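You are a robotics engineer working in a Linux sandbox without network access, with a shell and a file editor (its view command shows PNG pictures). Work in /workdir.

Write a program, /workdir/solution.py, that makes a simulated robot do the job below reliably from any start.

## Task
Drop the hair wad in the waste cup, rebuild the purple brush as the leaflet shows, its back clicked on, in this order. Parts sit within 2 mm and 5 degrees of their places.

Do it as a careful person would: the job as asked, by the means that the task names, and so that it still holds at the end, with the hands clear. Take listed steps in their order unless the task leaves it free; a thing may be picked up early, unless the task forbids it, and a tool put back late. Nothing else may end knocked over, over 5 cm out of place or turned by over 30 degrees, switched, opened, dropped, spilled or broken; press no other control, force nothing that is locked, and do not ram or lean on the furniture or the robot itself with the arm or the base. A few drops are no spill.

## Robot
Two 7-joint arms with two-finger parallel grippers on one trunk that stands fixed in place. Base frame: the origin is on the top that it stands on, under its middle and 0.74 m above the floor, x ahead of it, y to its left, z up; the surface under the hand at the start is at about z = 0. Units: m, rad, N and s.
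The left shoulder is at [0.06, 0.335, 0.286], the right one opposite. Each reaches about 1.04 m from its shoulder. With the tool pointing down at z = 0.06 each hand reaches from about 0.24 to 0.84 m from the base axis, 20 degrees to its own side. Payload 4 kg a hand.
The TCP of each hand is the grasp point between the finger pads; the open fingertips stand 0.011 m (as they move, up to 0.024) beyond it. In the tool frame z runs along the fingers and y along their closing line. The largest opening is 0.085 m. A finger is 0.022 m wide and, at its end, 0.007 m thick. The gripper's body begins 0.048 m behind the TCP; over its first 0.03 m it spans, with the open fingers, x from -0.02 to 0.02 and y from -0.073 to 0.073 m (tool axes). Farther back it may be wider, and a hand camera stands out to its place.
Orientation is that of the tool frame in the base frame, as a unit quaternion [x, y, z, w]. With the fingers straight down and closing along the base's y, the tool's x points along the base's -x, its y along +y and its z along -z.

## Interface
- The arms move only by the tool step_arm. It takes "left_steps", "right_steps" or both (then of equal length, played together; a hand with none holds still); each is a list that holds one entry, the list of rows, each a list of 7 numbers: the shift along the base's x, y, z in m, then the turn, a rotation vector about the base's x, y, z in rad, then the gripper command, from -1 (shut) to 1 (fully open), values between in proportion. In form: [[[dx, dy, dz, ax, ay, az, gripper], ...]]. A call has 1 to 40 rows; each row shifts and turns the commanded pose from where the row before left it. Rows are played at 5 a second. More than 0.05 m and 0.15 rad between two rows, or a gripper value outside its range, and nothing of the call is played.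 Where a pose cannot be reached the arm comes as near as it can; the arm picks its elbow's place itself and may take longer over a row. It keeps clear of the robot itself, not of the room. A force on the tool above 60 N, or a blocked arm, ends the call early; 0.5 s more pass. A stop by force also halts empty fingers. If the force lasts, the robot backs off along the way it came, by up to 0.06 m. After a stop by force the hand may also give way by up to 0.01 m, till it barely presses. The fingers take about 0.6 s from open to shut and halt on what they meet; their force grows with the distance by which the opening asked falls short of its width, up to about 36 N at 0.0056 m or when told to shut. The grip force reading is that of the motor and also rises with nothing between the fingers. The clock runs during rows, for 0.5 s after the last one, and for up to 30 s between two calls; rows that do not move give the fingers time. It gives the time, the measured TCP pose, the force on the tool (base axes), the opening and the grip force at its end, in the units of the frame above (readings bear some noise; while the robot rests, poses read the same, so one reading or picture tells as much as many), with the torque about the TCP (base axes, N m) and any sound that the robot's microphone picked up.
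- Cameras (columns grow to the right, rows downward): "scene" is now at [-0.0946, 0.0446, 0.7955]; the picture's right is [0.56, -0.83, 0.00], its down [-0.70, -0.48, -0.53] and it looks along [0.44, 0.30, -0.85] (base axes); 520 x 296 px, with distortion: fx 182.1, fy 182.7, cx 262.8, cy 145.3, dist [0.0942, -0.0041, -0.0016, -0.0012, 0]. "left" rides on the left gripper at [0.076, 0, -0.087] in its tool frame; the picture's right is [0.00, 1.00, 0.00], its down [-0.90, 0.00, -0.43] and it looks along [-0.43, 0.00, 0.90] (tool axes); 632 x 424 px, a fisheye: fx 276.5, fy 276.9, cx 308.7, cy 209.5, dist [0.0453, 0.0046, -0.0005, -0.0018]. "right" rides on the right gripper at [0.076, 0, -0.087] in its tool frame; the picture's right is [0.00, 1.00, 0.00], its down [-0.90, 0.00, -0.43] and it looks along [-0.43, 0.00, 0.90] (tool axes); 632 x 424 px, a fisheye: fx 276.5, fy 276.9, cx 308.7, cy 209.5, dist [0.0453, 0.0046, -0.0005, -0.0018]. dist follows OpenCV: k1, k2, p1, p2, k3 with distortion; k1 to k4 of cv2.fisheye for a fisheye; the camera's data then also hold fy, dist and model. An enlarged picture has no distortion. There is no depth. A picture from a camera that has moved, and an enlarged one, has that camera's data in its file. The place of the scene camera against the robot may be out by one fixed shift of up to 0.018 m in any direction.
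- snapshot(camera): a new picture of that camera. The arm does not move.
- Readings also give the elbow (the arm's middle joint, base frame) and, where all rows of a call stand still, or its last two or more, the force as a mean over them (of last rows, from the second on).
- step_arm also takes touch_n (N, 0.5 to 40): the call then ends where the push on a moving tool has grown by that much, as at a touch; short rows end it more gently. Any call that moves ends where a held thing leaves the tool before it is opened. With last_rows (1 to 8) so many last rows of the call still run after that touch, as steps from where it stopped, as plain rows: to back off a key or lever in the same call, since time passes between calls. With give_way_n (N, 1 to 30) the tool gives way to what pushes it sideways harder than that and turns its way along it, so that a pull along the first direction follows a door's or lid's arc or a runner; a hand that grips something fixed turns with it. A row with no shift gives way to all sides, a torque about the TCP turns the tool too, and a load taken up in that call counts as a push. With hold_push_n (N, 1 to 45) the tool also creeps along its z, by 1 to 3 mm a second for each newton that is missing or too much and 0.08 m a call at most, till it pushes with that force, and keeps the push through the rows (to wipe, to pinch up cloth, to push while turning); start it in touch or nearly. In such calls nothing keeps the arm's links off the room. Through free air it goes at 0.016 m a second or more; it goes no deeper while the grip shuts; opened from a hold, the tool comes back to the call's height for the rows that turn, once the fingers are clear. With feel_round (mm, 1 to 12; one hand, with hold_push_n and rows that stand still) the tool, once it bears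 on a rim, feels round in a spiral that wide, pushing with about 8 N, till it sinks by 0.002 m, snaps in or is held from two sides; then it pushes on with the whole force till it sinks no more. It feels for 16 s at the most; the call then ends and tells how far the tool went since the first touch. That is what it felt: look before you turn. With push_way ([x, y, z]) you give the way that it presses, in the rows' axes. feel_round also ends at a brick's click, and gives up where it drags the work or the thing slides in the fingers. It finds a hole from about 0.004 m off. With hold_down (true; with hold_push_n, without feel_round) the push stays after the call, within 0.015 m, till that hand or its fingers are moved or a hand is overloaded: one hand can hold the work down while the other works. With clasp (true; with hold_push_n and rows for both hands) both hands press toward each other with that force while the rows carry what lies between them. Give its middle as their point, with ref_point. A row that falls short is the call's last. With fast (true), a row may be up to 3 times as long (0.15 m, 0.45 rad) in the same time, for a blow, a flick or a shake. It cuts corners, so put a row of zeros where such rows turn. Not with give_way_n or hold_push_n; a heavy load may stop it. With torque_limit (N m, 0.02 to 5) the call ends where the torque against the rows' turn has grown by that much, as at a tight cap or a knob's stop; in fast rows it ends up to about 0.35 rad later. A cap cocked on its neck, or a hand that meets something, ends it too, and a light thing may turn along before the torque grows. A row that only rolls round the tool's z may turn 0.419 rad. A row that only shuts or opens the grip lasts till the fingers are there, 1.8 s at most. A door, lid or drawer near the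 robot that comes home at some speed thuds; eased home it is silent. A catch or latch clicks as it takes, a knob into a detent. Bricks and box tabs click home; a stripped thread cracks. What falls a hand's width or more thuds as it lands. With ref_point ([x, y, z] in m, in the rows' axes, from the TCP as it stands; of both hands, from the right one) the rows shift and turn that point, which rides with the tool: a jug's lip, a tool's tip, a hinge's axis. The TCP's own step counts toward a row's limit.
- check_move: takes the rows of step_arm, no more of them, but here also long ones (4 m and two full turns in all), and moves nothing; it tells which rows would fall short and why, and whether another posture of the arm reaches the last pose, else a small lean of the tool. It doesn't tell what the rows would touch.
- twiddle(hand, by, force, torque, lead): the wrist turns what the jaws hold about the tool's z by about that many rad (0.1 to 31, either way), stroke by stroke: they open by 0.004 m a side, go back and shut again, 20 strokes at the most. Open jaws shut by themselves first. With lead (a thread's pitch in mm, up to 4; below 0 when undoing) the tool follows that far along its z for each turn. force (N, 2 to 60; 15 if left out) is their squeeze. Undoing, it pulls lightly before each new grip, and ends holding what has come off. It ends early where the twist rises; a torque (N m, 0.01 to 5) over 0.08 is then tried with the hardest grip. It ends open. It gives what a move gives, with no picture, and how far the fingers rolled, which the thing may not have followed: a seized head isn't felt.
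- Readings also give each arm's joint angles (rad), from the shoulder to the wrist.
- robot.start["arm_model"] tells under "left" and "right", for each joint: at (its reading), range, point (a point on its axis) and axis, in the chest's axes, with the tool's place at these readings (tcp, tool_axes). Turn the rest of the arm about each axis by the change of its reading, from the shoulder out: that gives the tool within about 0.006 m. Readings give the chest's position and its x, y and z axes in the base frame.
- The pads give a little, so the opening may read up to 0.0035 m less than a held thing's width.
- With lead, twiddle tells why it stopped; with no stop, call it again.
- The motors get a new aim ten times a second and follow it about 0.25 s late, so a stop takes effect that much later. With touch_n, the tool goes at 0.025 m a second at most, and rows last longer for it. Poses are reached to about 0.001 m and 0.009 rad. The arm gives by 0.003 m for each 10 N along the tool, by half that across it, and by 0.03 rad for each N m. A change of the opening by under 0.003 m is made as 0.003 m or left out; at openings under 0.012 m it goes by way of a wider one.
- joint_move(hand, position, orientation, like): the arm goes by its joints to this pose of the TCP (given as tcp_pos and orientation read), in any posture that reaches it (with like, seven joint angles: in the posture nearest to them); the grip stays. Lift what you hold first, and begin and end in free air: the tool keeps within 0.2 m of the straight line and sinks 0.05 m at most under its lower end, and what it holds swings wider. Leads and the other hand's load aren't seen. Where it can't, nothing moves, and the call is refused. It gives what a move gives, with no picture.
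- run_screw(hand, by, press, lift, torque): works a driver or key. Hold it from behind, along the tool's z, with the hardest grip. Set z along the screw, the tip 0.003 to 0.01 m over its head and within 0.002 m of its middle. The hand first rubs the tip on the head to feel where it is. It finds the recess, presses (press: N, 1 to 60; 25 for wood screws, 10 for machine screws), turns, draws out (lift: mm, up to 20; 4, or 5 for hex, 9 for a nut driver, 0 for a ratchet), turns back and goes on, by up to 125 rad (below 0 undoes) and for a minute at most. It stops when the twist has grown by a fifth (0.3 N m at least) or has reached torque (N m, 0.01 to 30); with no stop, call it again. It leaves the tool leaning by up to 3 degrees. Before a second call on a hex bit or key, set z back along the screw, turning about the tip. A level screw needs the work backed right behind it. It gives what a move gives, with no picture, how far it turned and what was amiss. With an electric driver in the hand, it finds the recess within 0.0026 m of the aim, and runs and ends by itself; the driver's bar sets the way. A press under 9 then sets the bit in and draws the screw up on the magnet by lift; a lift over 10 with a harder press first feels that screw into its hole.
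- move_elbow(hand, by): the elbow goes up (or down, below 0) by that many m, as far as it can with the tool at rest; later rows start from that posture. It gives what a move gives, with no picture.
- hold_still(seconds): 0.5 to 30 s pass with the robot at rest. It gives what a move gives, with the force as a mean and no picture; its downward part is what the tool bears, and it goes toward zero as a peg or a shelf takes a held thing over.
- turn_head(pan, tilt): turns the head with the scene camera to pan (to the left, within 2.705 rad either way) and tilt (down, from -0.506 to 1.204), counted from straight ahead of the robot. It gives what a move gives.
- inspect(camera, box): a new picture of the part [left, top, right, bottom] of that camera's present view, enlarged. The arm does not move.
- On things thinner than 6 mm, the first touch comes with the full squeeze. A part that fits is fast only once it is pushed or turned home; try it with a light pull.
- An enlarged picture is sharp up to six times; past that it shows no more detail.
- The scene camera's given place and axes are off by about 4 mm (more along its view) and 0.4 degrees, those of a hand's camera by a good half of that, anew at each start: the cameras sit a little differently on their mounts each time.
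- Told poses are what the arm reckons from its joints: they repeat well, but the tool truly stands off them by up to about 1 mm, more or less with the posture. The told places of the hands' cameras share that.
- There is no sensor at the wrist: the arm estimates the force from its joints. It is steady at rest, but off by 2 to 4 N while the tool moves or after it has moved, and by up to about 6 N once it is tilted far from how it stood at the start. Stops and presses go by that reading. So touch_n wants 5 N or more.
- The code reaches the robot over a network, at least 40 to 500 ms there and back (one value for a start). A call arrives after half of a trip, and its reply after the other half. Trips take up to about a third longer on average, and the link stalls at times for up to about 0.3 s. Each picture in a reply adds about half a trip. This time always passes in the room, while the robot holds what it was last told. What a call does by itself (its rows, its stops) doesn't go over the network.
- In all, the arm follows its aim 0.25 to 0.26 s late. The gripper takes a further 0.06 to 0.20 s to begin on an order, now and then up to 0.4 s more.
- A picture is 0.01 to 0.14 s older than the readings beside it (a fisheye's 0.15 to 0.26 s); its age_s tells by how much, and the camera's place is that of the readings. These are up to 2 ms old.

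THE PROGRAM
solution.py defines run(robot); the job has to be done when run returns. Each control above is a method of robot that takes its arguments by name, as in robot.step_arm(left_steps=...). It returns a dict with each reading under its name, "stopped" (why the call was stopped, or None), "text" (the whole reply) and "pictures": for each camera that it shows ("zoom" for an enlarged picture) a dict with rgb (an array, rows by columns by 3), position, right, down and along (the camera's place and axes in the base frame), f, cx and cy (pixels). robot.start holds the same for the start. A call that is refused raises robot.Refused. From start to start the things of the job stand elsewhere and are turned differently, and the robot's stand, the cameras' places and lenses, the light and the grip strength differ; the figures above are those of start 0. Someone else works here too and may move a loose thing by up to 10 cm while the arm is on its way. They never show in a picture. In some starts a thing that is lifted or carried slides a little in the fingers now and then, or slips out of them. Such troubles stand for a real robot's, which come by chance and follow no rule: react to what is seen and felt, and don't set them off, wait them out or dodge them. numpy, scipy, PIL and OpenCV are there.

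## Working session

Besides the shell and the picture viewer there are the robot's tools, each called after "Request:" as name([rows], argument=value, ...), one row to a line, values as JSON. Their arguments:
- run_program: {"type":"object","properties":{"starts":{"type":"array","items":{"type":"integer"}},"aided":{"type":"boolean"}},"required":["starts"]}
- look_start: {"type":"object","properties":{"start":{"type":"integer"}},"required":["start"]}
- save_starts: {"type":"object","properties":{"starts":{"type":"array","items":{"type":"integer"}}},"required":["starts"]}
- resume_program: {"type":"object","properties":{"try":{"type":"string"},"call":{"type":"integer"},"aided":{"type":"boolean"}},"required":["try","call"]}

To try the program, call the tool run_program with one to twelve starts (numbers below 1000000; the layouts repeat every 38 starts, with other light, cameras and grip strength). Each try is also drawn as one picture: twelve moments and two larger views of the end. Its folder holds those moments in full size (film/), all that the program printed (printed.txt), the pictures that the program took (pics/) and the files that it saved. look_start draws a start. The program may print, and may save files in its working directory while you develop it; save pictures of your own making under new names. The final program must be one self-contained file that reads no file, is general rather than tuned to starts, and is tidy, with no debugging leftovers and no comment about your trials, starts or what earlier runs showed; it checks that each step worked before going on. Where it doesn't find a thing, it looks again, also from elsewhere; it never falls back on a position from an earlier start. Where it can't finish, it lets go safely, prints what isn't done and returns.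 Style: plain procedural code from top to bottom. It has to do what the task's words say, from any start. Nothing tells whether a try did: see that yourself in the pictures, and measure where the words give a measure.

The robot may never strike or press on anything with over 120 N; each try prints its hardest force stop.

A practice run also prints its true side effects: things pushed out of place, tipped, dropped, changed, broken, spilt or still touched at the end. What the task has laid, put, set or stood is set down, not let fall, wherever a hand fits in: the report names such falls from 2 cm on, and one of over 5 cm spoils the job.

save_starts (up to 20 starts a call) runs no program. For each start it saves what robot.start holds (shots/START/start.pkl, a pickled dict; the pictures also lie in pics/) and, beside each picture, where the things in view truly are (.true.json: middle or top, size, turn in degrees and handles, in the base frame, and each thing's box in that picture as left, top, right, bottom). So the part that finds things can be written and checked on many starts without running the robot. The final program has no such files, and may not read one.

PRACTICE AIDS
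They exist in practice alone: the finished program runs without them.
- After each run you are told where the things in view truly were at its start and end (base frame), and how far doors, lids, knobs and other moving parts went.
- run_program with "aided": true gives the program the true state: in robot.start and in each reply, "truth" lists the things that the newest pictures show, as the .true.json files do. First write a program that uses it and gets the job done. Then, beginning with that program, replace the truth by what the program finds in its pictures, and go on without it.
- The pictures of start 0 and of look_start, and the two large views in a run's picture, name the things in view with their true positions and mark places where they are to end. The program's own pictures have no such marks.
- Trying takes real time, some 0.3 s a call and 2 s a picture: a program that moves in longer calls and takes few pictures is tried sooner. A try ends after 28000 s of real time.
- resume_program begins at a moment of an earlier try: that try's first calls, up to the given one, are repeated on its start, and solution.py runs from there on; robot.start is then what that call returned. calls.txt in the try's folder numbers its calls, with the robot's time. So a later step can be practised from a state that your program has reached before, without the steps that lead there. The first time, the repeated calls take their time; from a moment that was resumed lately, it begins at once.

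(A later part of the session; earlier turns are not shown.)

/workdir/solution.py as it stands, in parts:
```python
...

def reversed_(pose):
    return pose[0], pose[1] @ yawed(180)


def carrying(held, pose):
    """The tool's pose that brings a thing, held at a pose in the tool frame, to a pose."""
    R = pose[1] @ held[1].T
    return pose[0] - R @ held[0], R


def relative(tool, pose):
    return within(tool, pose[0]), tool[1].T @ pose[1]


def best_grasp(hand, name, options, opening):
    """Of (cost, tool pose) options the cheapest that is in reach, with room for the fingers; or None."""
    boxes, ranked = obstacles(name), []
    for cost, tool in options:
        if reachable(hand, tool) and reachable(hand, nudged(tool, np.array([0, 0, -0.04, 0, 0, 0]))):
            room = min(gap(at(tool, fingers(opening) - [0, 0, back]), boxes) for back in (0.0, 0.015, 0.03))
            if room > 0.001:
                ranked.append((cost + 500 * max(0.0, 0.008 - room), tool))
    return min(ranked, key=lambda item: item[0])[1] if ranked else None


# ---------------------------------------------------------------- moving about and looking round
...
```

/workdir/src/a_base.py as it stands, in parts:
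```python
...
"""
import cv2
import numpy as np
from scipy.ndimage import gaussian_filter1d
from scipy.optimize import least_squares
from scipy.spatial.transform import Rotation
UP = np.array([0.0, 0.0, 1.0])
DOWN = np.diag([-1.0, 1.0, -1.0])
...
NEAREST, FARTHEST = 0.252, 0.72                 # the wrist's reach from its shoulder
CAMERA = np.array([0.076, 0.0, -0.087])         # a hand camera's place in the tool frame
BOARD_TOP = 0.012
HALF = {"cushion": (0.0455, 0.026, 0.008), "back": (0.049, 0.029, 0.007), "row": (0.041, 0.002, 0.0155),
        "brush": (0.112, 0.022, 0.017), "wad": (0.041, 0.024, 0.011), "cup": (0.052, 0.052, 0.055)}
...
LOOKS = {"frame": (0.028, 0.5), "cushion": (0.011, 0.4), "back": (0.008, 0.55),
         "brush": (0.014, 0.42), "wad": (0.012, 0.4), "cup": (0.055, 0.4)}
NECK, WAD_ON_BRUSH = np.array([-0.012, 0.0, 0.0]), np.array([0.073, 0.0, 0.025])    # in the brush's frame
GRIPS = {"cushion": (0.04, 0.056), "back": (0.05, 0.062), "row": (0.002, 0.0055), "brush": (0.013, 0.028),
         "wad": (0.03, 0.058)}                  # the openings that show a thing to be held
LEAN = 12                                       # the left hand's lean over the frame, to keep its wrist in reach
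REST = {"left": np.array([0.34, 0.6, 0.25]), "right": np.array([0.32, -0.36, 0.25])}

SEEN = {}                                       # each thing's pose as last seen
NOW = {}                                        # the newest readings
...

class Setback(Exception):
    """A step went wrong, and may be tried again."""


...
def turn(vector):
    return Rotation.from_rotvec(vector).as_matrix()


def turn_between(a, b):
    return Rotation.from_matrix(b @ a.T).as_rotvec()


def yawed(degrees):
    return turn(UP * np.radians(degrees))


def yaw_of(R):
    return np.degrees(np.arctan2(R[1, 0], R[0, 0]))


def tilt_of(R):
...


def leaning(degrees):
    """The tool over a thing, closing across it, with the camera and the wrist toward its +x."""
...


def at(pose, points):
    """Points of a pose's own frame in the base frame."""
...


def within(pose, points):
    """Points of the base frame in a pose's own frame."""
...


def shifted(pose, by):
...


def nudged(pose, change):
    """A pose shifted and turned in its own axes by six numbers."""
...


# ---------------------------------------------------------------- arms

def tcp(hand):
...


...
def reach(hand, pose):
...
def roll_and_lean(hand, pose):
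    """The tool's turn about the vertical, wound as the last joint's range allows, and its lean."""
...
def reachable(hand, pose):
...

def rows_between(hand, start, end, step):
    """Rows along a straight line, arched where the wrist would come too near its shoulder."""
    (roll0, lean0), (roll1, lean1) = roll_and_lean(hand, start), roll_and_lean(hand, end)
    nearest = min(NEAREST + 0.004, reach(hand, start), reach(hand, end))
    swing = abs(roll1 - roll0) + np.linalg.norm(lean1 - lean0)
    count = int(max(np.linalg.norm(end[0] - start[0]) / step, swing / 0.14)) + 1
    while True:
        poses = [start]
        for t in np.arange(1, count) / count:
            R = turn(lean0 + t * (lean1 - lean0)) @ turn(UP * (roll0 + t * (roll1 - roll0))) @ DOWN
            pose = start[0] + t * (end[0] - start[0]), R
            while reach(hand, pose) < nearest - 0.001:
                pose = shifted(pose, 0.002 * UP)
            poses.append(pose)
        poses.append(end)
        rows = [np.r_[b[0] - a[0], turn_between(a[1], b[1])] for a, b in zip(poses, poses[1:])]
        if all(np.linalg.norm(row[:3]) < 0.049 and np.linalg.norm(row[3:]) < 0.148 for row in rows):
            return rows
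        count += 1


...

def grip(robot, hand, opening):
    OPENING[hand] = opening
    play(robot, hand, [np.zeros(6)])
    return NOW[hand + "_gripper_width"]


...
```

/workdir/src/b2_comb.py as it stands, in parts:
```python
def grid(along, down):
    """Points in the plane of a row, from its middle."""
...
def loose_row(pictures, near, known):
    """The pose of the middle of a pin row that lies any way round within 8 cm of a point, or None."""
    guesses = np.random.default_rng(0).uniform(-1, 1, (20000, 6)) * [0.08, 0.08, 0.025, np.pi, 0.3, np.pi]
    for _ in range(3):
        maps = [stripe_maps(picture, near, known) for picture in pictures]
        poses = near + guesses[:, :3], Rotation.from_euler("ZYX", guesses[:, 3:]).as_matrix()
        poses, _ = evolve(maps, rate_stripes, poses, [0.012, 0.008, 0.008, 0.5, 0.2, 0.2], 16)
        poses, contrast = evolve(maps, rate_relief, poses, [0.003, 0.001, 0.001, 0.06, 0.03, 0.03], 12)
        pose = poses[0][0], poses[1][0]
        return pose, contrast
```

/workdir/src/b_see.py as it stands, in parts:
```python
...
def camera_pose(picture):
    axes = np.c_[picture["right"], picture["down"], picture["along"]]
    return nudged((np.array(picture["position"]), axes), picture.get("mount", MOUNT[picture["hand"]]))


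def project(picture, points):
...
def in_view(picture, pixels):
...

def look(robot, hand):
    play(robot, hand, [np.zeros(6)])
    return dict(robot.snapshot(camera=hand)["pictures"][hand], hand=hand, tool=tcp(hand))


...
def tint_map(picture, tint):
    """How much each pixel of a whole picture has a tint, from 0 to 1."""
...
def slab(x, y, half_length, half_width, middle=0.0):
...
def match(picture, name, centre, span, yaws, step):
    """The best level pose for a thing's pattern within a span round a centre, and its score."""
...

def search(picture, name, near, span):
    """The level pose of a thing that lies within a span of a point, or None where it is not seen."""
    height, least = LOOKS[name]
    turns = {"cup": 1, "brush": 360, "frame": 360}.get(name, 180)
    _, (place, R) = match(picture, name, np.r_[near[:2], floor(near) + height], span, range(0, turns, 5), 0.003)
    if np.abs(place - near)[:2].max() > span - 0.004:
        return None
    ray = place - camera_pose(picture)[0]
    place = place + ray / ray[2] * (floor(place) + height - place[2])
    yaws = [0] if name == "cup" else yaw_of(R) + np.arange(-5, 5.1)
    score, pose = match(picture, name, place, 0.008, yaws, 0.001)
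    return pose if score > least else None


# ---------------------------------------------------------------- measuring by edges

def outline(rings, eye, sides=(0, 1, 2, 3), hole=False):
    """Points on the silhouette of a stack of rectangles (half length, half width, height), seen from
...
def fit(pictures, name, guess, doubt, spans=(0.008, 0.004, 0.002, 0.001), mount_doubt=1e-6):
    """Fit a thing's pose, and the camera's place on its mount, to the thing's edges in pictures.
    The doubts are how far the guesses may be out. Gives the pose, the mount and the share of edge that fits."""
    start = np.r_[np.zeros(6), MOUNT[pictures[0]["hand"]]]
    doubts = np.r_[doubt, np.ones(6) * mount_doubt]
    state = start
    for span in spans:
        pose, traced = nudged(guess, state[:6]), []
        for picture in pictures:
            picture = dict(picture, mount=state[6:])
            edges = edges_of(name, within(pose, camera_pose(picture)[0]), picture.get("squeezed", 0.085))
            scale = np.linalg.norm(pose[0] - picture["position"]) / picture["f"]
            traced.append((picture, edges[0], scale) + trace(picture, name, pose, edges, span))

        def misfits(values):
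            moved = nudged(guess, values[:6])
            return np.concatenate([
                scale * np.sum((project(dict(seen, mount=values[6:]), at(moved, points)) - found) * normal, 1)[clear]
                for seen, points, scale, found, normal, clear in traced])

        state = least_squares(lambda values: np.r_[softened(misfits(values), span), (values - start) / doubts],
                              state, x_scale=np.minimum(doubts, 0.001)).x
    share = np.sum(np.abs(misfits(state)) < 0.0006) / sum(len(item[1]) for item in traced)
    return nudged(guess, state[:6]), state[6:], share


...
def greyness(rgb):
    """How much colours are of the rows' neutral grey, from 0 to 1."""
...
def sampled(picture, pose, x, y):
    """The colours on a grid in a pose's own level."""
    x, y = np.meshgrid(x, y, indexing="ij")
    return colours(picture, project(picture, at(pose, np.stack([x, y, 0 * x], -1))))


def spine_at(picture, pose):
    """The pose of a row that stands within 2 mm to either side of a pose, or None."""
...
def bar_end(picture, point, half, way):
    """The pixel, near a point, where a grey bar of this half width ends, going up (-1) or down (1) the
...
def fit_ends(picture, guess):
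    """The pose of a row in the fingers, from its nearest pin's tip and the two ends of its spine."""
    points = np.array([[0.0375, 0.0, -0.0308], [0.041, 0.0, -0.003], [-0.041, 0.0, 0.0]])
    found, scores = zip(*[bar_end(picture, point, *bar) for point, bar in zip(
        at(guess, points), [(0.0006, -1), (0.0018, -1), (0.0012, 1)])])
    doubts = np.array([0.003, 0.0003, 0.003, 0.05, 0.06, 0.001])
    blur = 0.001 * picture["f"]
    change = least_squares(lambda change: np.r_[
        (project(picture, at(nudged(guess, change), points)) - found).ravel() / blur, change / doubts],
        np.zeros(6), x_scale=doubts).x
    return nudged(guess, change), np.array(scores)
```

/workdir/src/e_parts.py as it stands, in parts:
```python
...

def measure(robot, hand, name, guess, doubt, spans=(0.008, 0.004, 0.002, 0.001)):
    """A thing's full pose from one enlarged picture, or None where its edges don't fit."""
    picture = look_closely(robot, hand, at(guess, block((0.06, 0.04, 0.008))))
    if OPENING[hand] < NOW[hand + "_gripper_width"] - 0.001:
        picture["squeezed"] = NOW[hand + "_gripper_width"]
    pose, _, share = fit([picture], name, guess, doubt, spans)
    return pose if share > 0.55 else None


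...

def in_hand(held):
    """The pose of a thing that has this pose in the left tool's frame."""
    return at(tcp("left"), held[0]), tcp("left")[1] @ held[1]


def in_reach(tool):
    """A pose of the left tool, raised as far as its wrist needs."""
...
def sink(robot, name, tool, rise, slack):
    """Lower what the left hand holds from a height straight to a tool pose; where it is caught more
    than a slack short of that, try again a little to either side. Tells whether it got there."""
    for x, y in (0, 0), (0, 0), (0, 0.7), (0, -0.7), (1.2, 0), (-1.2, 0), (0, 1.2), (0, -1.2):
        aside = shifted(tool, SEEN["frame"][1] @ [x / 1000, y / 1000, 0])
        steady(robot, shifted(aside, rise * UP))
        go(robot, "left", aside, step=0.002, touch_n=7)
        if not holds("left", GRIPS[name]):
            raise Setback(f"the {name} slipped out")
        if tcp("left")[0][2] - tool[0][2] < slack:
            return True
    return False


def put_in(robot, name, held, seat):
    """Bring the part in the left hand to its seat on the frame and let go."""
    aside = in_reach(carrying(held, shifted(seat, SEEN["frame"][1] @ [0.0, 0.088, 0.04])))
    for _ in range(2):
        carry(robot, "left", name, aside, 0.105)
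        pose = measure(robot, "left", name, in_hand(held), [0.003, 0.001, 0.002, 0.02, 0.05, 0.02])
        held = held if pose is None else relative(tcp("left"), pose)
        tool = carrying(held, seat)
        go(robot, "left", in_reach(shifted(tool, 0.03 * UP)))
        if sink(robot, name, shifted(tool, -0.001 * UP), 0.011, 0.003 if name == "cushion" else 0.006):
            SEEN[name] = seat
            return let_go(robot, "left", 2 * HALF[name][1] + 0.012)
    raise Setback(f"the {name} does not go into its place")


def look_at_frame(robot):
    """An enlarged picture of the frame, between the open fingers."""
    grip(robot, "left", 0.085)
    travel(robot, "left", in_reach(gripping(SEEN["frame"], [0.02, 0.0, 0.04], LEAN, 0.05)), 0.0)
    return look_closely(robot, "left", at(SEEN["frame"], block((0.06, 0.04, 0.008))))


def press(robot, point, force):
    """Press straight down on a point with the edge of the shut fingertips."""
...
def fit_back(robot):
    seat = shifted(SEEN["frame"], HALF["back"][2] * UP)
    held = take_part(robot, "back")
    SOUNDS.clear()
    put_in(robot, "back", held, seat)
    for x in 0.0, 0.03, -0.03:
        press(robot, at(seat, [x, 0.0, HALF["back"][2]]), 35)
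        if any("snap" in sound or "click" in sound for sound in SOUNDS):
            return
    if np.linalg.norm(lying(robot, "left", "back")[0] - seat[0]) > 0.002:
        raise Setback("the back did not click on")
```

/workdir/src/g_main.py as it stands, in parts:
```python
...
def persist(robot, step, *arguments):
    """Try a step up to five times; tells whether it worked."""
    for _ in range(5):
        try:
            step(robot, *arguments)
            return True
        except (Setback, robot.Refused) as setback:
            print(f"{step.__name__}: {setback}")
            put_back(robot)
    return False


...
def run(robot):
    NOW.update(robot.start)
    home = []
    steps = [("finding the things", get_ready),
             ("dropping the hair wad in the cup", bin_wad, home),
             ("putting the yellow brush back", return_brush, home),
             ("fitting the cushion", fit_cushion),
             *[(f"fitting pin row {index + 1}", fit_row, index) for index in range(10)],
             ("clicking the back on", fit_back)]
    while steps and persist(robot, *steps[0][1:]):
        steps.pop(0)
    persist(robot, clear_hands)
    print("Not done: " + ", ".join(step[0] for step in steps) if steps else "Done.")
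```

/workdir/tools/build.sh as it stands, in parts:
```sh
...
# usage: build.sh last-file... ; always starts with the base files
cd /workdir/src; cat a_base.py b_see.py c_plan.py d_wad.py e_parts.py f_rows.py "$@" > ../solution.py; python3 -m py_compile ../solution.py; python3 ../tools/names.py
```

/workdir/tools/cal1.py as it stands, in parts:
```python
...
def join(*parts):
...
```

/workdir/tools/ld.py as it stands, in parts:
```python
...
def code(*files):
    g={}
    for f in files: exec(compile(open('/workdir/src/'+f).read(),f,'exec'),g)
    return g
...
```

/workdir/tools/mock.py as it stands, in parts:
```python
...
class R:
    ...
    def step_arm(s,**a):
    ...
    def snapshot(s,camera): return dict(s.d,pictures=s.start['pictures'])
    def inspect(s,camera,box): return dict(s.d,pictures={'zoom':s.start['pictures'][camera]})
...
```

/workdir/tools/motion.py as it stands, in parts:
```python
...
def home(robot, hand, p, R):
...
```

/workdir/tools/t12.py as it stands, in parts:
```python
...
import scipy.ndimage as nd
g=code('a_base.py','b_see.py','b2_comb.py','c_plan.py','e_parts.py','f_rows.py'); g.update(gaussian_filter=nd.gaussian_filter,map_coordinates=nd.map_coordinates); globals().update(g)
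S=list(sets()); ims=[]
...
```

```bash
cd /workdir; python3 - <<'E'
def sub(f,a,b):
    s=open('/workdir/src/'+f).read(); assert s.count(a)==1,(f,a,s.count(a)); open('/workdir/src/'+f,'w').write(s.replace(a,b))
def cut(f,a,b,new):
    s=open('/workdir/src/'+f).read(); i=s.index(a); j=s.index(b,i) if b else len(s); open('/workdir/src/'+f,'w').write(s[:i]+new+s[j:])
f='a_base.py'
sub(f,'''import cv2
import numpy as np
from scipy.ndimage import gaussian_filter1d
''','''from collections import namedtuple
from itertools import product

import cv2
import numpy as np
from scipy.ndimage import gaussian_filter, gaussian_filter1d, map_coordinates
''')
cut(f,'GRIPS = {','LEAN =','''GRIPS = {"cushion": (0.04, 0.056), "back": (0.05, 0.062), "row": (0.002, 0.0055), "brush": (0.009, 0.031),
         "wad": (0.03, 0.058)}                  # the widths that show a thing to be held
''')
cut(f,'SEEN = {}','class Setback','''# A way to grip a thing: what speaks against it, the hand, its pose and opening on the way down, the
# widths that show a hold, and by how much the fingertips may be stopped short by what lies below.
Grasp = namedtuple("Grasp", "cost hand tool opening widths slack", defaults=[0.0])

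SEEN = {}                                       # each thing's pose as last seen
STOCK = set(range(10))                          # the holders whose rows have not been touched
NOW = {}                                        # the newest readings
SOUNDS = []                                     # what the microphone has picked up
HELD = {}                                       # for a hand that holds something, its grasp
MISSED = []                                     # the tool poses of grasps that failed
TRAIL = np.zeros(3)                             # where a held thing last was
OPENING = {"left": 0.085, "right": 0.085}       # the openings last asked for
MOUNT = np.zeros(6)                             # the left camera's shift and turn on its mount


''')
sub(f,'''# ---------------------------------------------------------------- arms
''','''def reversed_(pose):
    return pose[0], pose[1] @ yawed(180)


def backed(tool, distance):
    """A tool pose drawn back along the fingers."""
    return at(tool, [0, 0, -distance]), tool[1]


def relative(tool, pose):
    return within(tool, pose[0]), tool[1].T @ pose[1]


def carrying(held, pose):
    """The tool's pose that brings a thing, held at a pose in the tool frame, to a pose."""
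    R = pose[1] @ held[1].T
    return pose[0] - R @ held[0], R


def unit(vector):
    return vector / np.linalg.norm(vector)


# ---------------------------------------------------------------- arms
''')
cut(f,'def rows_between','def grip(','''def rows_along(poses):
    return [np.r_[b[0] - a[0], turn_between(a[1], b[1])] for a, b in zip(poses, poses[1:])]


def poses_between(hand, start, end, step):
    """Poses a row apart along a straight line, arched where the wrist would come too near its shoulder."""
    (roll0, lean0), (roll1, lean1) = roll_and_lean(hand, start), roll_and_lean(hand, end)
    nearest = min(NEAREST + 0.004, reach(hand, start), reach(hand, end))
    swing = abs(roll1 - roll0) + np.linalg.norm(lean1 - lean0)
    count = int(max(np.linalg.norm(end[0] - start[0]) / step, swing / 0.14)) + 1
    while True:
        poses = []
        for t in np.arange(1, count) / count:
            R = turn(lean0 + t * (lean1 - lean0)) @ turn(UP * (roll0 + t * (roll1 - roll0))) @ DOWN
            pose = start[0] + t * (end[0] - start[0]), R
            while reach(hand, pose) < nearest - 0.001:
                pose = shifted(pose, 0.002 * UP)
            poses.append(pose)
        if np.all(np.linalg.norm(np.reshape(rows_along([start, *poses, end]), (-1, 2, 3)), axis=2) < [0.049, 0.148]):
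            return poses + [end]
        count += 1


def path(hand, stops, step):
    poses = [tcp(hand)]
    for stop in stops:
        poses += poses_between(hand, poses[-1], stop, step)
    return poses


def steps(hand, rows):
    command = float(np.clip(2 * OPENING[hand] / 0.085 - 1, -1, 1))
    return {hand + "_steps": [[[float(v) for v in row] + [command] for row in rows]]}


def play(robot, hand, rows, **options):
    """Play rows; tell whether all of them ran."""
    for first in range(0, len(rows), 40):
        reply = robot.step_arm(**steps(hand, rows[first:first + 40]), **options)
        NOW.update(reply)
        SOUNDS.append(str(reply.get("heard")))
        if hand in HELD:
            TRAIL[:] = tcp(hand)[0]
        if NOW["stopped"]:
            return False
    return True


def go(robot, hand, *stops, step=0.04, **options):
    return play(robot, hand, rows_along(path(hand, stops, step)), **options)


''')
sub(f,'''picture.get("mount", MOUNT[picture["hand"]]))''','''picture.get("mount", MOUNT))''')
cut(f,'def look(',None,'''def look(robot):
    """A whole picture from the left hand."""
    play(robot, "left", [np.zeros(6)])
    return dict(robot.snapshot(camera="left")["pictures"]["left"])


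def look_closely(robot, points):
    """An enlarged picture from the left hand round these points."""
    play(robot, "left", [np.zeros(6)])
    first = robot.start["pictures"]["left"]
    then = np.array(robot.start["left_tcp_pos"]), Rotation.from_quat(robot.start["left_orientation"]).as_matrix()
    pixels = project(first, at(then, within(tcp("left"), points)))
    size = np.array(first["rgb"].shape[1::-1])
    half = np.clip(np.ptp(pixels, axis=0).max() / 2 + 14, 53, size[1] / 2 - 1)
    middle = np.clip((pixels.min(0) + pixels.max(0)) / 2, half, size - half)
    box = [int(v) for v in np.r_[middle - half, middle + half]]
    return dict(robot.inspect(camera="left", box=box)["pictures"]["zoom"])


''')
f='b_see.py'
sub(f,'MOUNT[pictures[0]["hand"]]','MOUNT')
cut(f,'def search(','# ---------------------------------------------------------------- measuring','''def search(picture, name, near, span):
    """The level pose of a thing that lies within a span of a point, or None where it is not seen.
    A thing that looks too large for the floor under it lies on top of something."""
    height, least = LOOKS[name]
    turns = {"cup": 1, "brush": 360, "frame": 360}.get(name, 180)
    _, (place, R) = match(picture, name, np.r_[near[:2], floor(near) + height], span, range(0, turns, 5), 0.003)
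    if np.abs(place - near)[:2].max() > span - 0.004:
        return None
    ray = place - camera_pose(picture)[0]
    yaws = [0] if name == "cup" else yaw_of(R) + np.arange(-5, 5.1)
    found = [match(picture, name, place + ray / ray[2] * (floor(place) + height + rise - place[2]), 0.008, yaws, 0.001)
             for rise in ((0.0, 0.017, 0.034) if name in ("cushion", "back", "wad") else (0.0,))]
    score, pose = found[np.argmax([score - 0.05 * index for index, (score, _) in enumerate(found)])]
    return pose if score > least else None


''')
f='b2_comb.py'
sub(f,'''        return pose, contrast
''','''        if contrast > 0.12:
            return pose
        known = known + [(at(pose, block((0.045, 0.003, 0.019), 2)), pose[1][:, 2])]
    return None


''')
E
cat > src/c_plan.py <<'E'
# ---------------------------------------------------------------- the table and what is on it

def floor(points):
    """The height of the frame, the board or the table under these points."""
    if "frame" not in SEEN:
        return BOARD_TOP
    x, y, _ = np.moveaxis(within(SEEN["frame"], points), -1, 0)
    return np.select([slab(x, y, 0.049, 0.029), slab(x, y + 0.055, 0.35, 0.12, -0.0445)], [0.04, BOARD_TOP], 0.0)


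def holder(index):
    """The pose of the middle of a row that stands in a holder, with x pointing away from the frame."""
    return nudged(SEEN["frame"], np.array([0.0355 - 0.042 * index, -0.107, -0.0125, 0, 0, -np.pi / 2]))


def handle():
    return shifted(SEEN["frame"], SEEN["frame"][1] @ [-0.115, 0.0, 0.003]), (0.066, 0.015, 0.009)


def obstacles(name):
    """Boxes (pose, half sizes) round the fixtures, and round the loose things other than this one."""
    frame = SEEN["frame"]
    boxes = [((at(frame, middle), frame[1]), half) for middle, half in [
        ([0.0, 0.0, -0.09], (1.0, 1.0, 0.05)),                      # the table
        ([-0.0445, -0.055, -0.04], (0.35, 0.12, 0.012)),            # the board
        ([0.0, 0.0, -0.014], (0.055, 0.034, 0.014)),                # the cradle
        ([-0.13, 0.0, -0.014], (0.016, 0.021, 0.017)),              # the handle's rest
        ([-0.05, -0.44, 0.0], (0.3, 0.2, 0.05))]]                   # the foot of the leaflet
    boxes += [(shifted(holder(index), -0.0155 * UP), (0.0425, 0.0055, 0.013)) for index in range(10)]
    boxes += [(holder(index), HALF["row"]) for index in STOCK] + [handle()]
    return boxes + [(pose, HALF[other]) for other, pose in SEEN.items() if other in HALF and other != name]


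def gap(points, boxes):
    """The least distance of each set of points from boxes; below zero inside one."""
    return np.min([np.max(np.abs(within(pose, points)) - half, axis=-1).min(-1) for pose, half in boxes], axis=0)


def block(half, count=9):
    """A grid of points that fills a box."""
    return np.stack(np.meshgrid(*[np.linspace(-1, 1, n) for n in (count, count, 3)]), -1).reshape(-1, 3) * half


# ---------------------------------------------------------------- moving about and looking round

def route(hand, pose, height):
    """The stops on the way to a pose: up to a height, across, and down."""
    return [shifted(end, UP * (height - end[0][2])) for end in (tcp(hand), pose) if end[0][2] < height - 0.002] + [pose]


def travel(robot, hand, pose, height=0.13):
    if not go(robot, hand, *route(hand, pose, height)):
        why = NOW["stopped"]
        go(robot, hand, shifted(tcp(hand), 0.03 * UP))
        raise Setback(why)


def rest(robot, hand):
    if np.linalg.norm(tcp(hand)[0] - REST[hand]) > 0.02:
        travel(robot, hand, (REST[hand], leaning(0)), 0.16)


def viewpoint(pose, lean, distance):
    """The left tool's pose that shows a thing clear of the fingers, from as near as the arm gets."""
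    R = pose[1] @ leaning(lean)
    for far in np.arange(distance, 0.4, 0.01):
        tool = pose[0] - R @ (CAMERA + far * np.array([-0.26, 0.0, 0.966])), R
        if reachable("left", tool):
            return far, tool
    return np.inf, None


def go_to_view(robot, pose, distance, yaws=(0, 180), leans=(0, 15, -15, 30)):
    """Bring the left camera over a thing, from the best of these sides and with the best of these leans."""
    options = [(*viewpoint((pose[0], pose[1] @ yawed(yaw)), lean, distance), lean) for yaw in yaws for lean in leans]
    _, tool, _ = min(options, key=lambda option: option[0] + 0.0015 * abs(option[2]))
    if tool is None:
        raise Setback("the left hand can't get a view")
    rest(robot, "right")
    travel(robot, "left", tool)


def survey(robot, names, spots=((0.335, 0.47), (0.335, 0.12), (0.4, 0.7), (0.45, -0.1), (0.27, 0.3), (0.45, 0.3))):
    """Look over the table from above, from one spot after another, till these things are seen."""
    for x, y in spots:
        missing = [name for name in names if name not in SEEN]
        if not missing:
            return
        rest(robot, "right")
        travel(robot, "left", (np.array([x, y, 0.27]), leaning(0)))
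        picture = look(robot)
        for name in missing:
            pose = search(picture, name, np.array([x, y, 0.0]), 0.3)
            if pose is not None:
                SEEN[name] = pose
    missing = [name for name in names if name not in SEEN]
    if missing:
        raise Setback("not found: " + ", ".join(missing))


def find(robot, name, distance=0.2):
    """Look at a thing from close by, following it if it is not where it was."""
    survey(robot, [name])
    for _ in range(3):
        before = SEEN[name]
        go_to_view(robot, (before[0], yawed(yaw_of(before[1]))), distance)
        picture = look(robot)
        if name == "cushion" and "back" in SEEN:
            SEEN["back"] = search(picture, "back", before[0], 0.13) or SEEN["back"]
        pose = search(picture, name, before[0], 0.13)
        if pose is None:
            break
        SEEN[name] = pose
        if np.linalg.norm((pose[0] - before[0])[:2]) < 0.025:
            return pose
    del SEEN[name]
    raise Setback(f"lost sight of the {name}")


def find_in_depth(robot, name, distance):
    """As find; where the thing overlaps others, views from both its sides give its height and slope."""
    level = find(robot, name, distance)
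    if gap(at(level, block(HALF[name], 21) * [0.9, 0.4, 0] + 0.004 * UP), obstacles(name)) > 0:
        return level
    eyes, rays, normals = [], [], []
    for yaws in (90, 60, 120), (-90, -60, -120):
        go_to_view(robot, level, distance, yaws, [10])
        picture = look(robot)
        pose = search(picture, name, level[0], 0.06)
        if pose is None:
            return level
        eyes.append(camera_pose(picture)[0])
        rays.append(pose[0] - eyes[-1])
        normals.append(np.cross(rays[-1], pose[1][:, 0]))
    lengths = np.linalg.lstsq(np.c_[rays[0], -rays[1]], eyes[1] - eyes[0], rcond=None)[0]
    along = unit(np.cross(*normals))
    along *= np.sign(along @ level[1][:, 0])
    across = unit(np.cross(UP, along))
    SEEN[name] = np.mean(eyes + lengths[:, None] * rays, axis=0), np.c_[along, across, np.cross(along, across)]
    return SEEN[name]


def calibrate(robot):
    """Find how the left camera sits on its mount, from views of the frame all round."""
    frame, pictures = SEEN["frame"], []
    for yaw, lean, distance, aside in (180, -10, 0.18, 0.0), (-90, 15, 0.17, -0.085), (-90, 15, 0.17, 0.085), (0, LEAN, 0.15, 0.0):
        tool = viewpoint((at(frame, [aside, 0.0, 0.0]), frame[1] @ yawed(yaw)), lean, distance)[1]
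        if tool is not None:
            travel(robot, "left", tool, 0.1)
            pictures.append(look_closely(robot, at(frame, block((0.06, 0.04, 0.0)))))
    pose, mount, share = fit(pictures, "frame", frame, [0.01, 0.01, 0.0003, 0.001, 0.001, 0.05],
                             (0.006, 0.004, 0.002, 0.001, 0.001), np.array([0.003] * 3 + [0.004] * 3))
    if share < 0.6:
        del SEEN["frame"]
        raise Setback("the views of the frame don't agree")
    SEEN["frame"], MOUNT[:] = pose, mount


def free_spot(robot):
    """A bare place on the table beside the board, long enough for the brush, that both hands reach."""
    beside = at(SEEN["frame"], [-0.5, -0.18, 0.0]) * [1, 1, 0]
    rest(robot, "right")
    travel(robot, "left", (beside + [-0.03, 0.03, 0.27], leaning(0)))
    picture = look(robot)
    for x, y in sorted(product(np.arange(-0.08, 0.1, 0.02), np.arange(-0.12, 0.03, 0.02)), key=np.linalg.norm):
        spot = beside + [x, y, 0.0]
        area = spot + block((0.13, 0.07, 0.0), 30)
        pixels = project(picture, area)[None].astype(np.float32)
        littered = cv2.remap(tint_map(picture, "litter"), pixels, None, cv2.INTER_LINEAR) * in_view(picture, pixels)
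        far_end = spot + [0.08, 0.0, 0.05], leaning(0)
        if littered.mean() < 0.004 and not floor(area).any() and reachable("left", far_end):
            return spot
    raise Setback("no free place on the table")


# ---------------------------------------------------------------- taking and putting down

def fingertip(opening):
    """How far the fingertips stand beyond the TCP."""
    return np.sqrt(0.057 ** 2 - (opening / 2 - 0.0063) ** 2) - 0.033


def hand_points(opening):
    """Points in the tool frame on the fingers, which thicken away from their tips, the knuckles and the camera."""
    fingers = [[x, side * (opening / 2 + y * (0.007 + 0.45 * back)), fingertip(opening) - back] for x, side, y, back in product(
        np.linspace(-0.011, 0.011, 5), (-1, 1), (0.0, 0.5, 1.0), (0.0, 0.008, 0.018, 0.03, 0.045))]
    knuckles = product((-0.02, 0.02), np.linspace(-1, 1, 5) * (0.056 + 0.2 * opening), [-0.055])
    return np.array([*fingers, *knuckles, *product([0.1], (-0.02, 0.02), [-0.085])])


def gripping(pose, point, lean, width):
    """The tool's pose with its fingertips, shut on this width, at a point of a thing."""
    R = pose[1] @ leaning(lean)
    return at(pose, point) - R[:, 2] * fingertip(width), R


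def has_way(robot, hand, tool):
    """Whether the robot's own joints and body let a hand travel to a grasp."""
    poses = path(hand, route(hand, backed(tool, 0.04), 0.13), 0.04)
    rows = rows_along(poses[:-1:3] + [poses[-1], tool])
    return "every row is in reach" in robot.check_move(**steps(hand, rows))["text"]


def best_grasp(robot, name, grasps):
    """The best of these grasps that is in reach and leaves room for the hand, or None."""
    grasps = [grasp for grasp in grasps if all(reachable(grasp.hand, backed(grasp.tool, back)) for back in (0.0, 0.04))]
    shapes = {grasp.opening: hand_points(grasp.opening) for grasp in grasps}
    boxes, ranked = obstacles(name), []
    for grasp in grasps:
        points = at(grasp.tool, shapes[grasp.opening] - np.array([0.0, 0.008, 0.02, 0.035])[:, None, None] * UP)
        room = np.min(gap(points, boxes) + [grasp.slack, 0, 0, 0])
        misses = sum(np.abs(at(grasp.tool, 0.04 * np.eye(3)) - at(tool, 0.04 * np.eye(3))).max() < 0.015 for tool in MISSED)
        if room > 0.001:
            ranked.append(grasp._replace(cost=grasp.cost + 500 * max(0.0, 0.008 - room) + 1.5 * misses))
    ranked.sort(key=lambda grasp: grasp.cost)
    return next((grasp for grasp in ranked[:40] if has_way(robot, grasp.hand, grasp.tool)), None)


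def holds(hand):
    return HELD[hand].widths[0] < NOW[hand + "_gripper_width"] < HELD[hand].widths[1]


def let_go(robot, hand, opening):
    HELD.pop(hand, None)
    grip(robot, hand, opening)
    go(robot, hand, backed(tcp(hand), 0.045), step=0.015)


def close_on(robot, grasp):
    """Come down along the fingers and grip."""
    hand, tool = grasp.hand, grasp.tool
    grip(robot, hand, grasp.opening)
    travel(robot, hand, backed(tool, 0.04), min(tcp(hand)[0][2], 0.13))
    go(robot, hand, tool, step=0.005, touch_n=7)
    if within(tool, tcp(hand)[0])[2] > -max(0.004, grasp.slack):
        HELD[hand] = grasp
        grip(robot, hand, 0.0)
        if holds(hand):
            return
    MISSED.append(tool)
    let_go(robot, hand, grasp.opening)
    raise Setback(f"the {hand} hand missed its grip")


def take(robot, name, pose, grasps):
    """Grip a thing with the best of these grasps; gives the hand, and the thing's pose in its tool frame."""
    grasp = best_grasp(robot, name, grasps)
    if grasp is None:
        raise Setback(f"no room to grip the {name}")
    close_on(robot, grasp)
    return grasp.hand, relative(tcp(grasp.hand), pose)


def lift(robot, hand, name, pose):
    """Lift a gripped thing, drawing it out first where it lies under the handle."""
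    (bar, half), points = handle(), at(pose, block(HALF[name], 21))
    low = points[points[:, 2] < bar[0][2] - half[2]]
    if len(low) and gap(low * [1, 1, 0] + bar[0] * UP, [(bar, half)]) < 0.003:
        nearest = at(bar, [np.clip(within(bar, pose[0])[0], -half[0], half[0]), 0, 0])
        raised = shifted(tcp(hand), 0.002 * UP)
        go(robot, hand, raised, shifted(raised, 0.025 * unit((pose[0] - nearest) * [1, 1, 0])), step=0.005, touch_n=8)
    go(robot, hand, shifted(tcp(hand), 0.03 * UP), step=0.01)


def carry(robot, hand, name, pose, height):
    """Travel with a thing in the hand; it counts as unseen from here on."""
    SEEN.pop(name, None)
    if holds(hand):
        travel(robot, hand, pose, height)
    if not holds(hand):
        raise Setback(f"the {name} slipped out")


def set_down(robot, hand, tool):
    """Lower what is held to about a tool pose, till it touches, and let go."""
    if go(robot, hand, shifted(tool, 0.012 * UP), step=0.005, touch_n=8):
        go(robot, hand, shifted(tool, -0.012 * UP), step=0.002, touch_n=6)
    let_go(robot, hand, HELD[hand].opening)


def put_back(robot):
    """Set down whatever the hands still hold where they took it."""
    for hand, grasp in list(HELD.items()):
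        if grip(robot, hand, 0.0) > grasp.widths[0] / 2:
            go(robot, hand, *route(hand, shifted(grasp.tool, 0.04 * UP), 0.11))
            set_down(robot, hand, grasp.tool)
        HELD.pop(hand, None)


E
cat > src/d_wad.py <<'E'
# ---------------------------------------------------------------- the hair wad

def neck_grasp(hand, brush, offset, lean, opening, flipped):
    """A grasp on the yellow brush's handle, some way along it from the neck."""
    point = at(brush, NECK + [offset, 0.0, 0.00016 * abs(lean) - 0.009])
    tool = gripping((point, reversed_(brush)[1] if flipped else brush[1]), np.zeros(3), lean, 0.02)
    return Grasp(40 * abs(offset) + abs(lean) / 15 + 30 * (0.05 - opening) + flipped, hand, tool, opening, GRIPS["brush"])


def move_brush(robot, brush, goal):
    """Carry the yellow brush by its handle to a pose."""
    ways = product(np.arange(-8, 3) * 0.01, (0, 15, -15), (0.05, 0.036), (False, True))
    _, held = take(robot, "brush", brush, [neck_grasp("left", brush, *way) for way in ways])
    there = carrying(held, goal)
    lift(robot, "left", "brush", brush)
    carry(robot, "left", "brush", shifted(there, 0.03 * UP), 0.095)
    set_down(robot, "left", there)
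    SEEN["brush"] = goal


def wad_on(robot, brush):
    return match(look(robot), "wad", at(brush, WAD_ON_BRUSH), 0.025, [yaw_of(brush[1])], 0.002)[0] > LOOKS["wad"][1]


def pull_wad(robot, brush):
    """The right hand holds the brush down while the left lifts the wad off it."""
    travel(robot, "left", (at(brush, [0.12, 0.1, 0.15]), leaning(0)))
    close_on(robot, neck_grasp("right", brush, 0.0, 25, 0.05, True))
    try:
        tool = gripping(brush, WAD_ON_BRUSH * [1, 1, 0] + 0.014 * UP, 0, 0.049)
        close_on(robot, Grasp(0, "left", tool, 0.085, GRIPS["wad"]))
        go(robot, "left", shifted(tool, 0.05 * UP), step=0.005)
    finally:
        let_go(robot, "right", 0.05)
        rest(robot, "right")


def take_loose_wad(robot):
    wad = find_in_depth(robot, "wad", 0.22)
    take(robot, "wad", wad, [
        Grasp(abs(lean) / 15 + 50 * abs(offset), "left", gripping(end, [offset, 0, -0.009], lean, 0.049), opening, GRIPS["wad"], 0.006)
        for end, lean, offset, opening in product((wad, reversed_(wad)), (0, 15, -15, 30, -30), (0.0, 0.02, -0.02), (0.08, 0.065))])
    lift(robot, "left", "wad", wad)


def wad_in_cup(robot):
    cup = find(robot, "cup")
    picture = look(robot)
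    pixels = project(picture, cup[0] - 0.03 * UP + block((0.025, 0.025, 0.0), 20))[None].astype(np.float32)
    return cv2.remap(tint_map(picture, "blue"), pixels, None, cv2.INTER_LINEAR).mean() < 0.6


def drop_wad(robot):
    carry(robot, "left", "wad", shifted(tcp("left"), 0.01 * UP), 0.0)
    cup = find(robot, "cup", 0.22)
    tool = np.r_[cup[0][:2], floor(cup[0]) + 0.078], tcp("left")[1]
    carry(robot, "left", "wad", shifted(tool, 0.03 * UP), 0.12)
    go(robot, "left", tool, step=0.005, touch_n=6)
    let_go(robot, "left", 0.065)


def bin_wad(robot, home):
    """One go at getting the wad, from wherever it is, into the cup. Notes the brush's own place."""
    brush = find_in_depth(robot, "brush", 0.26)
    parked = home and floor(brush[0]) == 0 and abs(yaw_of(brush[1])) < 20 and tilt_of(brush[1]) == 0
    if not parked and wad_on(robot, brush):
        spot = free_spot(robot)
        brush = find_in_depth(robot, "brush", 0.26)
        home[:] = home or [brush]
        move_brush(robot, brush, (spot + UP * LOOKS["brush"][0], np.eye(3)))
        brush, parked = find(robot, "brush", 0.26), True
    if parked and wad_on(robot, brush):
        pull_wad(robot, brush)
        drop_wad(robot)
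    elif not wad_in_cup(robot):
        take_loose_wad(robot)
        drop_wad(robot)
    if not wad_in_cup(robot):
        raise Setback("the wad is not in the cup")


def return_brush(robot, home):
    for moved in (False, True) if home else ():
        brush = find_in_depth(robot, "brush", 0.26)
        if np.linalg.norm((brush[0] - home[0][0])[:2]) < 0.02 and brush[1][:, 0] @ home[0][1][:, 0] > 0.97:
            return
        if moved:
            raise Setback("the yellow brush is not back in its place")
        move_brush(robot, brush, home[0])


E
python3 - <<'E'
def sub(f,a,b):
    s=open('/workdir/src/'+f).read(); assert s.count(a)==1,(f,a,s.count(a)); open('/workdir/src/'+f,'w').write(s.replace(a,b))
def cut(f,a,b,new):
    s=open('/workdir/src/'+f).read(); i=s.index(a); j=s.index(b,i) if b else len(s); open('/workdir/src/'+f,'w').write(s[:i]+new+s[j:])
f='e_parts.py'
cut(f,'def measure(','def in_hand','''def measure(robot, name, guess, doubt, rounds=1):
    """A thing's full pose from one enlarged picture, or None where its edges don't fit."""
    picture = look_closely(robot, at(guess, block((0.06, 0.04, 0.008))))
    if "left" in HELD:
        picture["squeezed"] = NOW["left_gripper_width"]
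    for _ in range(rounds):
        guess, _, share = fit([picture], name, guess, doubt)
    return guess if share > 0.55 else None


def lying(robot, name):
    """The pose of a part that lies about, maybe tilted over an edge."""
    pose = measure(robot, name, find(robot, name, 0.17), [0.01, 0.01, 0.02, 0.3, 0.3, 0.1], 2)
    if pose is None:
        raise Setback(f"the {name} is not clear to see")
    underside = at(pose, block(HALF[name]) * [0.9, 0.8, 0] - UP * HALF[name][2])
    hover = np.min(underside[:, 2] - floor(underside))
    SEEN[name] = shifted(pose, -hover * UP) if abs(hover) < 0.004 else pose
    return SEEN[name]


def part_grasps(name, pose, hands, leans, offsets, margins):
    height, width = {"cushion": 0.0035, "back": -0.001}[name], 2 * HALF[name][1]
    return [Grasp(abs(lean) / 20 + 50 * abs(offset) + 100 * (0.016 - margin), hand,
                  gripping(end, [offset, 0, height + 0.00015 * max(0, abs(lean) - LEAN)], lean, width), width + margin, GRIPS[name])
            for hand, end, lean, offset, margin in product(hands, (pose, reversed_(pose)), leans, offsets, margins)]


def lay_out(robot, name):
    """Lay a part level on the free table, lengthwise as the frame lies, with whichever hand gets at it."""
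    spot = free_spot(robot) + UP * HALF[name][2], SEEN["frame"][1]
    pose = lying(robot, name)
    rest(robot, "left")
    grasps = part_grasps(name, pose, ("left", "right"), np.arange(-4, 3) * 12, np.arange(-3, 4) * 0.012, (0.016, 0.008))
    hand, held = take(robot, name, pose, grasps)
    there = max((carrying(held, end) for end in (spot, reversed_(spot))), key=lambda tool: reachable(hand, tool))
    lift(robot, hand, name, pose)
    carry(robot, hand, name, shifted(there, 0.03 * UP), 0.1)
    set_down(robot, hand, there)
    SEEN[name] = spot


def take_part(robot, name):
    """Get a part into the left hand, held as it is to be put in; gives its pose in the tool frame."""
    for _ in range(2):
        pose = lying(robot, name)
        grasp = best_grasp(robot, name, part_grasps(name, pose, ["left"], [LEAN], [0.0], [0.016]))
        if grasp is not None and tilt_of(pose[1]) < 5:
            close_on(robot, grasp)
            pose = pose if pose[1][:, 0] @ grasp.tool[1][:, 0] > 0 else reversed_(pose)
            held = relative(tcp("left"), pose)
            lift(robot, "left", name, pose)
            return held
        lay_out(robot, name)
    raise Setback(f"the {name} does not lie so that the left hand can take it")


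''')
sub(f,'if not holds("left", GRIPS[name]):','if not holds("left"):')
sub(f,'measure(robot, "left", name, in_hand','measure(robot, name, in_hand')
sub(f,'look_closely(robot, "left", at(SEEN','look_closely(robot, at(SEEN')
sub(f,'lying(robot, "left", "back")','lying(robot, "back")')
E
cat > src/f_rows.py <<'E'
# ---------------------------------------------------------------- the pin rows

def slot(index):
    """The pose of the middle of a row that sits in a slot; the first slot is the nearest to the robot."""
    return shifted(SEEN["cushion"], SEEN["cushion"][1] @ [0.0, 0.0043 * (4.5 - index), -0.0075])


def slot_cover(robot):
    """For each slot how much of its length shows grey. Seen from the side, a row that stands too high
    shows its pins there, and so covers it only in part."""
    grip(robot, "left", 0.012)
    travel(robot, "left", in_reach(gripping(SEEN["frame"], [-0.02, 0.07, 0.05], LEAN, 0.0)), 0.11)
    picture = look_closely(robot, at(SEEN["frame"], block((0.06, 0.04, 0.008))))
    grey = greyness(sampled(picture, slot(0), np.linspace(-0.037, 0.037, 149), -0.0043 * np.arange(10)))
    return np.mean(grey > 0.5, axis=0)


def take_spine(robot, row):
    """Grip a row by its spine, as it is to be put in; gives its pose in the tool frame."""
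    tool = gripping(row, [0.0, 0.0, 0.0105], LEAN, 0.004)
    close_on(robot, Grasp(0, "left", tool, 0.02, GRIPS["row"]))
    reached = within(row, tcp("left")[0] + row[0] - tool[0]) * [1, 0, 1]
    return relative(shifted(tool, row[1] @ reached), row)


def take_row(robot, index):
    """Take the row out of a holder; gives its pose in the tool frame."""
    STOCK.discard(index)
    TRAIL[:] = holder(index)[0]
    grip(robot, "left", 0.02)
    travel(robot, "left", in_reach(gripping(holder(index), [0.02, 0.0, 0.045], LEAN, 0.004)), 0.09)
    row = spine_at(look(robot), holder(index))
    if row is None:
        raise Setback("a pin row is not in its holder")
    held = take_spine(robot, row)
    go(robot, "left", shifted(carrying(held, row), 0.025 * UP), step=0.01)
    return held


def find_row(robot):
    """The pose of a row that has fallen: looked for where it last was, then all along the board."""
    known = [(at(holder(index), block((0.041, 0.002, 0.009), 2) + 0.0065 * UP), UP) for index in STOCK]
    known.append((at(SEEN["frame"], block((0.049, 0.029, 0.004), 2) + 0.004 * UP), SEEN["frame"][1][:, 0]))
    places = [at(SEEN["frame"], [x, y, 0.0]) for x, y in product(np.arange(0.05, -0.55, -0.11), (0.0, -0.12))]
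    grip(robot, "left", 0.085)
    for place in sorted([TRAIL.copy(), *places], key=lambda place: np.linalg.norm(place - TRAIL)):
        near, pictures = np.r_[place[:2], 0.025], []
        for yaw in -120, 0, 120:
            go_to_view(robot, (near, yawed(yaw)), 0.2, (0, 20, -20), [15])
            pictures.append(look_closely(robot, near + block((0.07, 0.07, 0.0))))
        row = loose_row(pictures, near, known)
        if row is not None:
            TRAIL[:] = row[0]
            return row
    raise Setback("not found: a pin row")


def row_grasps(row):
    """Ways for the left hand to grip a fallen row: by its ends, by its faces, or across spine and pins."""
    lengths, grasps = np.arange(-3, 4) * 0.012, []
    kinds = [(0, 2.0, 0.076, 0.085, (0.068, 0.084), grid([0.0], (-0.012, -0.004))),
             (0, 4.0, 0.082, 0.085, (0.068, 0.084), grid([0.0], (0.004, 0.012))),
             (1, 0.0, 0.003, 0.016, (0.0006, 0.0055), grid(lengths, (-0.012, 0.013))),
             (2, 0.0, 0.031, 0.041, (0.022, 0.035), grid(lengths, [0.0]))]
    for kind, lean, side in product(kinds, product(np.arange(-3, 4) * 0.26, repeat=2), (-1, 1)):
        axis, cost, width, opening, widths, points = kind
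        along = -turn([*lean, 0])[:, 2]
        skew = row[1][:, axis] @ along
        if abs(skew) < 0.45:
            closing = side * unit(row[1][:, axis] - skew * along)
            R = np.c_[np.cross(closing, along), closing, along]
            beyond = along * (abs(skew) * width / 2 + 0.005 - fingertip(width))
            grasps += [Grasp(cost + 12 * skew ** 2 + 2 * np.linalg.norm(lean) + 25 * abs(point[0]), "left",
                             (at(row, point) + beyond, R), opening, widths, 0.0075) for point in points]
    return grasps


def lying_flat(held, spot):
    """The left tool's pose that lays a held row on the table at a spot, as flat as may be, its spine to the left."""
    options = []
    for lean, yaw in product((0.0, -0.25, -0.5, 0.25, 0.5), range(0, 360, 10)):
        R = turn([lean, 0, 0]) @ leaning(0) @ yawed(yaw)
        points = np.r_[at(held, block(HALF["row"], 2)), hand_points(NOW["left_gripper_width"])] @ R.T
        tool = np.r_[(spot - R @ held[0])[:2], -points[:, 2].min()], R
        if reachable("left", tool):
            options.append((0.4 * abs(lean) - (R @ held[1])[1, 2], tool))
    return min(options, key=lambda option: option[0])[1]


def hand_over(robot, row):
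    """The right hand lifts a flat row by one end and offers its spine to the left hand."""
    spot = row[0] * [1, 1, 0]
    plate = spot + 0.001 * UP, yawed(np.degrees(np.arctan2(-row[1][0, 2], row[1][1, 2])))
    flat, offered = nudged(plate, np.array([0, 0, 0, -np.pi / 2, 0, 0])), (spot + 0.1 * UP, turn([-np.pi / 4, 0, 0]))
    travel(robot, "left", backed(gripping(offered, np.zeros(3), LEAN, 0.004), 0.2))
    close_on(robot, Grasp(0, "right", gripping(plate, [-0.034, 0.0, -0.004], 0, 0.031), 0.045, (0.027, 0.035), 0.006))
    holding = relative(tcp("right"), flat)
    carry(robot, "right", "row", carrying(holding, offered), 0.07)
    held = take_spine(robot, offered)
    HELD["left"] = HELD["left"]._replace(tool=lying_flat(held, spot))
    let_go(robot, "right", 0.045)
    rest(robot, "right")
    return held


def fetch_row(robot, index):
    """Get a fallen row into the left hand, held as it is to be put in; gives its pose in the tool frame."""
    spot = free_spot(robot)
    for _ in range(3):
        row = find_row(robot)
        if np.linalg.norm(row[0] - holder(index)[0]) < 0.005 and tilt_of(row[1]) < 15:
            return take_row(robot, index)
        if np.linalg.norm(row[0] - spot) < 0.06 and abs(row[1][2, 1]) > 0.98 and row[1][1, 2] > 0.5:
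            return hand_over(robot, row)
        _, held = take(robot, "row", row, row_grasps(row))
        there = lying_flat(held, spot)
        lift(robot, "left", "row", row)
        carry(robot, "left", "row", shifted(there, 0.03 * UP), 0.115)
        set_down(robot, "left", there)
    raise Setback("a fallen pin row does not lie so that the hands can take it")


def measure_row(robot, held):
    """The pose of the held row in the tool frame, as the camera shows it."""
    picture = look_closely(robot, at(in_hand(held), [[0.05, 0.0, -0.0155], [-0.055, 0.0, 0.0155]]))
    pose, scores = fit_ends(picture, in_hand(held))
    return relative(tcp("left"), pose) if np.all(scores > [0.4, 0.15, 0.25]) else held


def put_row(robot, held, seat):
    """Thread the held row's pins into a slot and let it slide home."""
    for _ in range(2):
        carry(robot, "left", "row", carrying(held, shifted(seat, seat[1] @ [0.0, -0.0018, 0.04])), 0.105)
        held = measure_row(robot, held)
        if sink(robot, "row", shifted(carrying(held, seat), 0.01 * UP), 0.021, 0.005):
            return let_go(robot, "left", 0.012)
    raise Setback("a pin row does not go into its slot")


def fit_row(robot, index, cover):
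    """Bring the row of a holder, from wherever it is by now, into the first empty slot."""
    if index not in STOCK:
        cover[:] = slot_cover(robot)
    if np.sum(cover > 0.8) <= index:
        seat = slot(np.argmin(cover > 0.8))
        put_row(robot, take_row(robot, index) if index in STOCK else fetch_row(robot, index), seat)
        cover[:] = slot_cover(robot)
        if np.sum(cover > 0.8) <= index:
            press(robot, at(seat, 0.0155 * UP), 12)
            raise Setback("a pin row did not slide home")


E
python3 - <<'E'
def sub(f,a,b):
    s=open('/workdir/src/'+f).read(); assert s.count(a)==1,(f,a,s.count(a)); open('/workdir/src/'+f,'w').write(s.replace(a,b))
f='b_see.py'
sub(f,'''    """The colours on a grid in a pose's own level."""''','''    """The colours on a grid level with the top of a row at this pose."""''')
sub(f,'''np.stack([x, y, 0 * x], -1))))


def spine_at''','''np.stack([x, y, 0 * x + 0.0155], -1))))


def spine_at''')
sub(f,'[[0.0375, 0.0, -0.0308], [0.041, 0.0, -0.003], [-0.041, 0.0, 0.0]]','[[0.0375, 0.0, -0.0308], [0.041, 0.0, -0.003], [-0.041, 0.0, 0.0]]')
sub(f,'''    found, scores = zip(*[bar_end(picture, point, *bar) for point, bar in zip(
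        at(guess, points),''','''    top = shifted(guess, 0.0155 * guess[1][:, 2])
    found, scores = zip(*[bar_end(picture, point, *bar) for point, bar in zip(
        at(top, points),''')
sub(f,'at(nudged(guess, change), points)) - found)','at(nudged(top, change), points)) - found)')
sub(f,'    return nudged(guess, change), np.array(scores)','''    top = nudged(top, change)
    return shifted(top, -0.0155 * top[1][:, 2]), np.array(scores)''')
f='g_main.py'
sub(f,'home = []','home, cover = [], np.zeros(10)')
sub(f,'fit_row, index)','fit_row, index, cover)')
sub(f,'''    """Try a step up to five times; tells whether it worked."""
    for _ in range(5):''','''    """Try a step up to eight times; tells whether it worked."""
    MISSED.clear()
    for _ in range(8):''')
sub(f,'''    steps = [(''','''    job = [(''')
s=open('/workdir/src/g_main.py').read()
s=s.replace('\n             (','\n           (').replace('\n             *[','\n           *[').replace('while steps and persist(robot, *steps[0][1:])','while job and persist(robot, *job[0][1:])').replace('steps.pop(0)','job.pop(0)').replace('for step in steps) if steps','for step in job) if job')
open('/workdir/src/g_main.py','w').write(s)
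E
sed -i 's/b_see.py c_plan.py/b_see.py b2_comb.py c_plan.py/' tools/build.sh; tools/build.sh g_main.py; tail -22 solution.py; wc -l solution.py
```

```text
            put_back(robot)
    return False


def clear_hands(robot):
    rest(robot, "right")
    rest(robot, "left")


def run(robot):
    NOW.update(robot.start)
    home, cover = [], np.zeros(10)
    job = [("finding the things", get_ready),
           ("dropping the hair wad in the cup", bin_wad, home),
           ("putting the yellow brush back", return_brush, home),
           ("fitting the cushion", fit_cushion),
           *[(f"fitting pin row {index + 1}", fit_row, index, cover) for index in range(10)],
           ("clicking the back on", fit_back)]
    while job and persist(robot, *job[0][1:]):
        job.pop(0)
    persist(robot, clear_hands)
    print("Not done: " + ", ".join(step[0] for step in job) if job else "Done.")
1308 solution.pyTraceback (most recent call last):
  File "<stdin>", line 114, in <module>
  File "<stdin>", line 2, in sub
AssertionError: ('a_base.py', 'picture.get("mount", MOUNT[picture["hand"]]))', 0)
```

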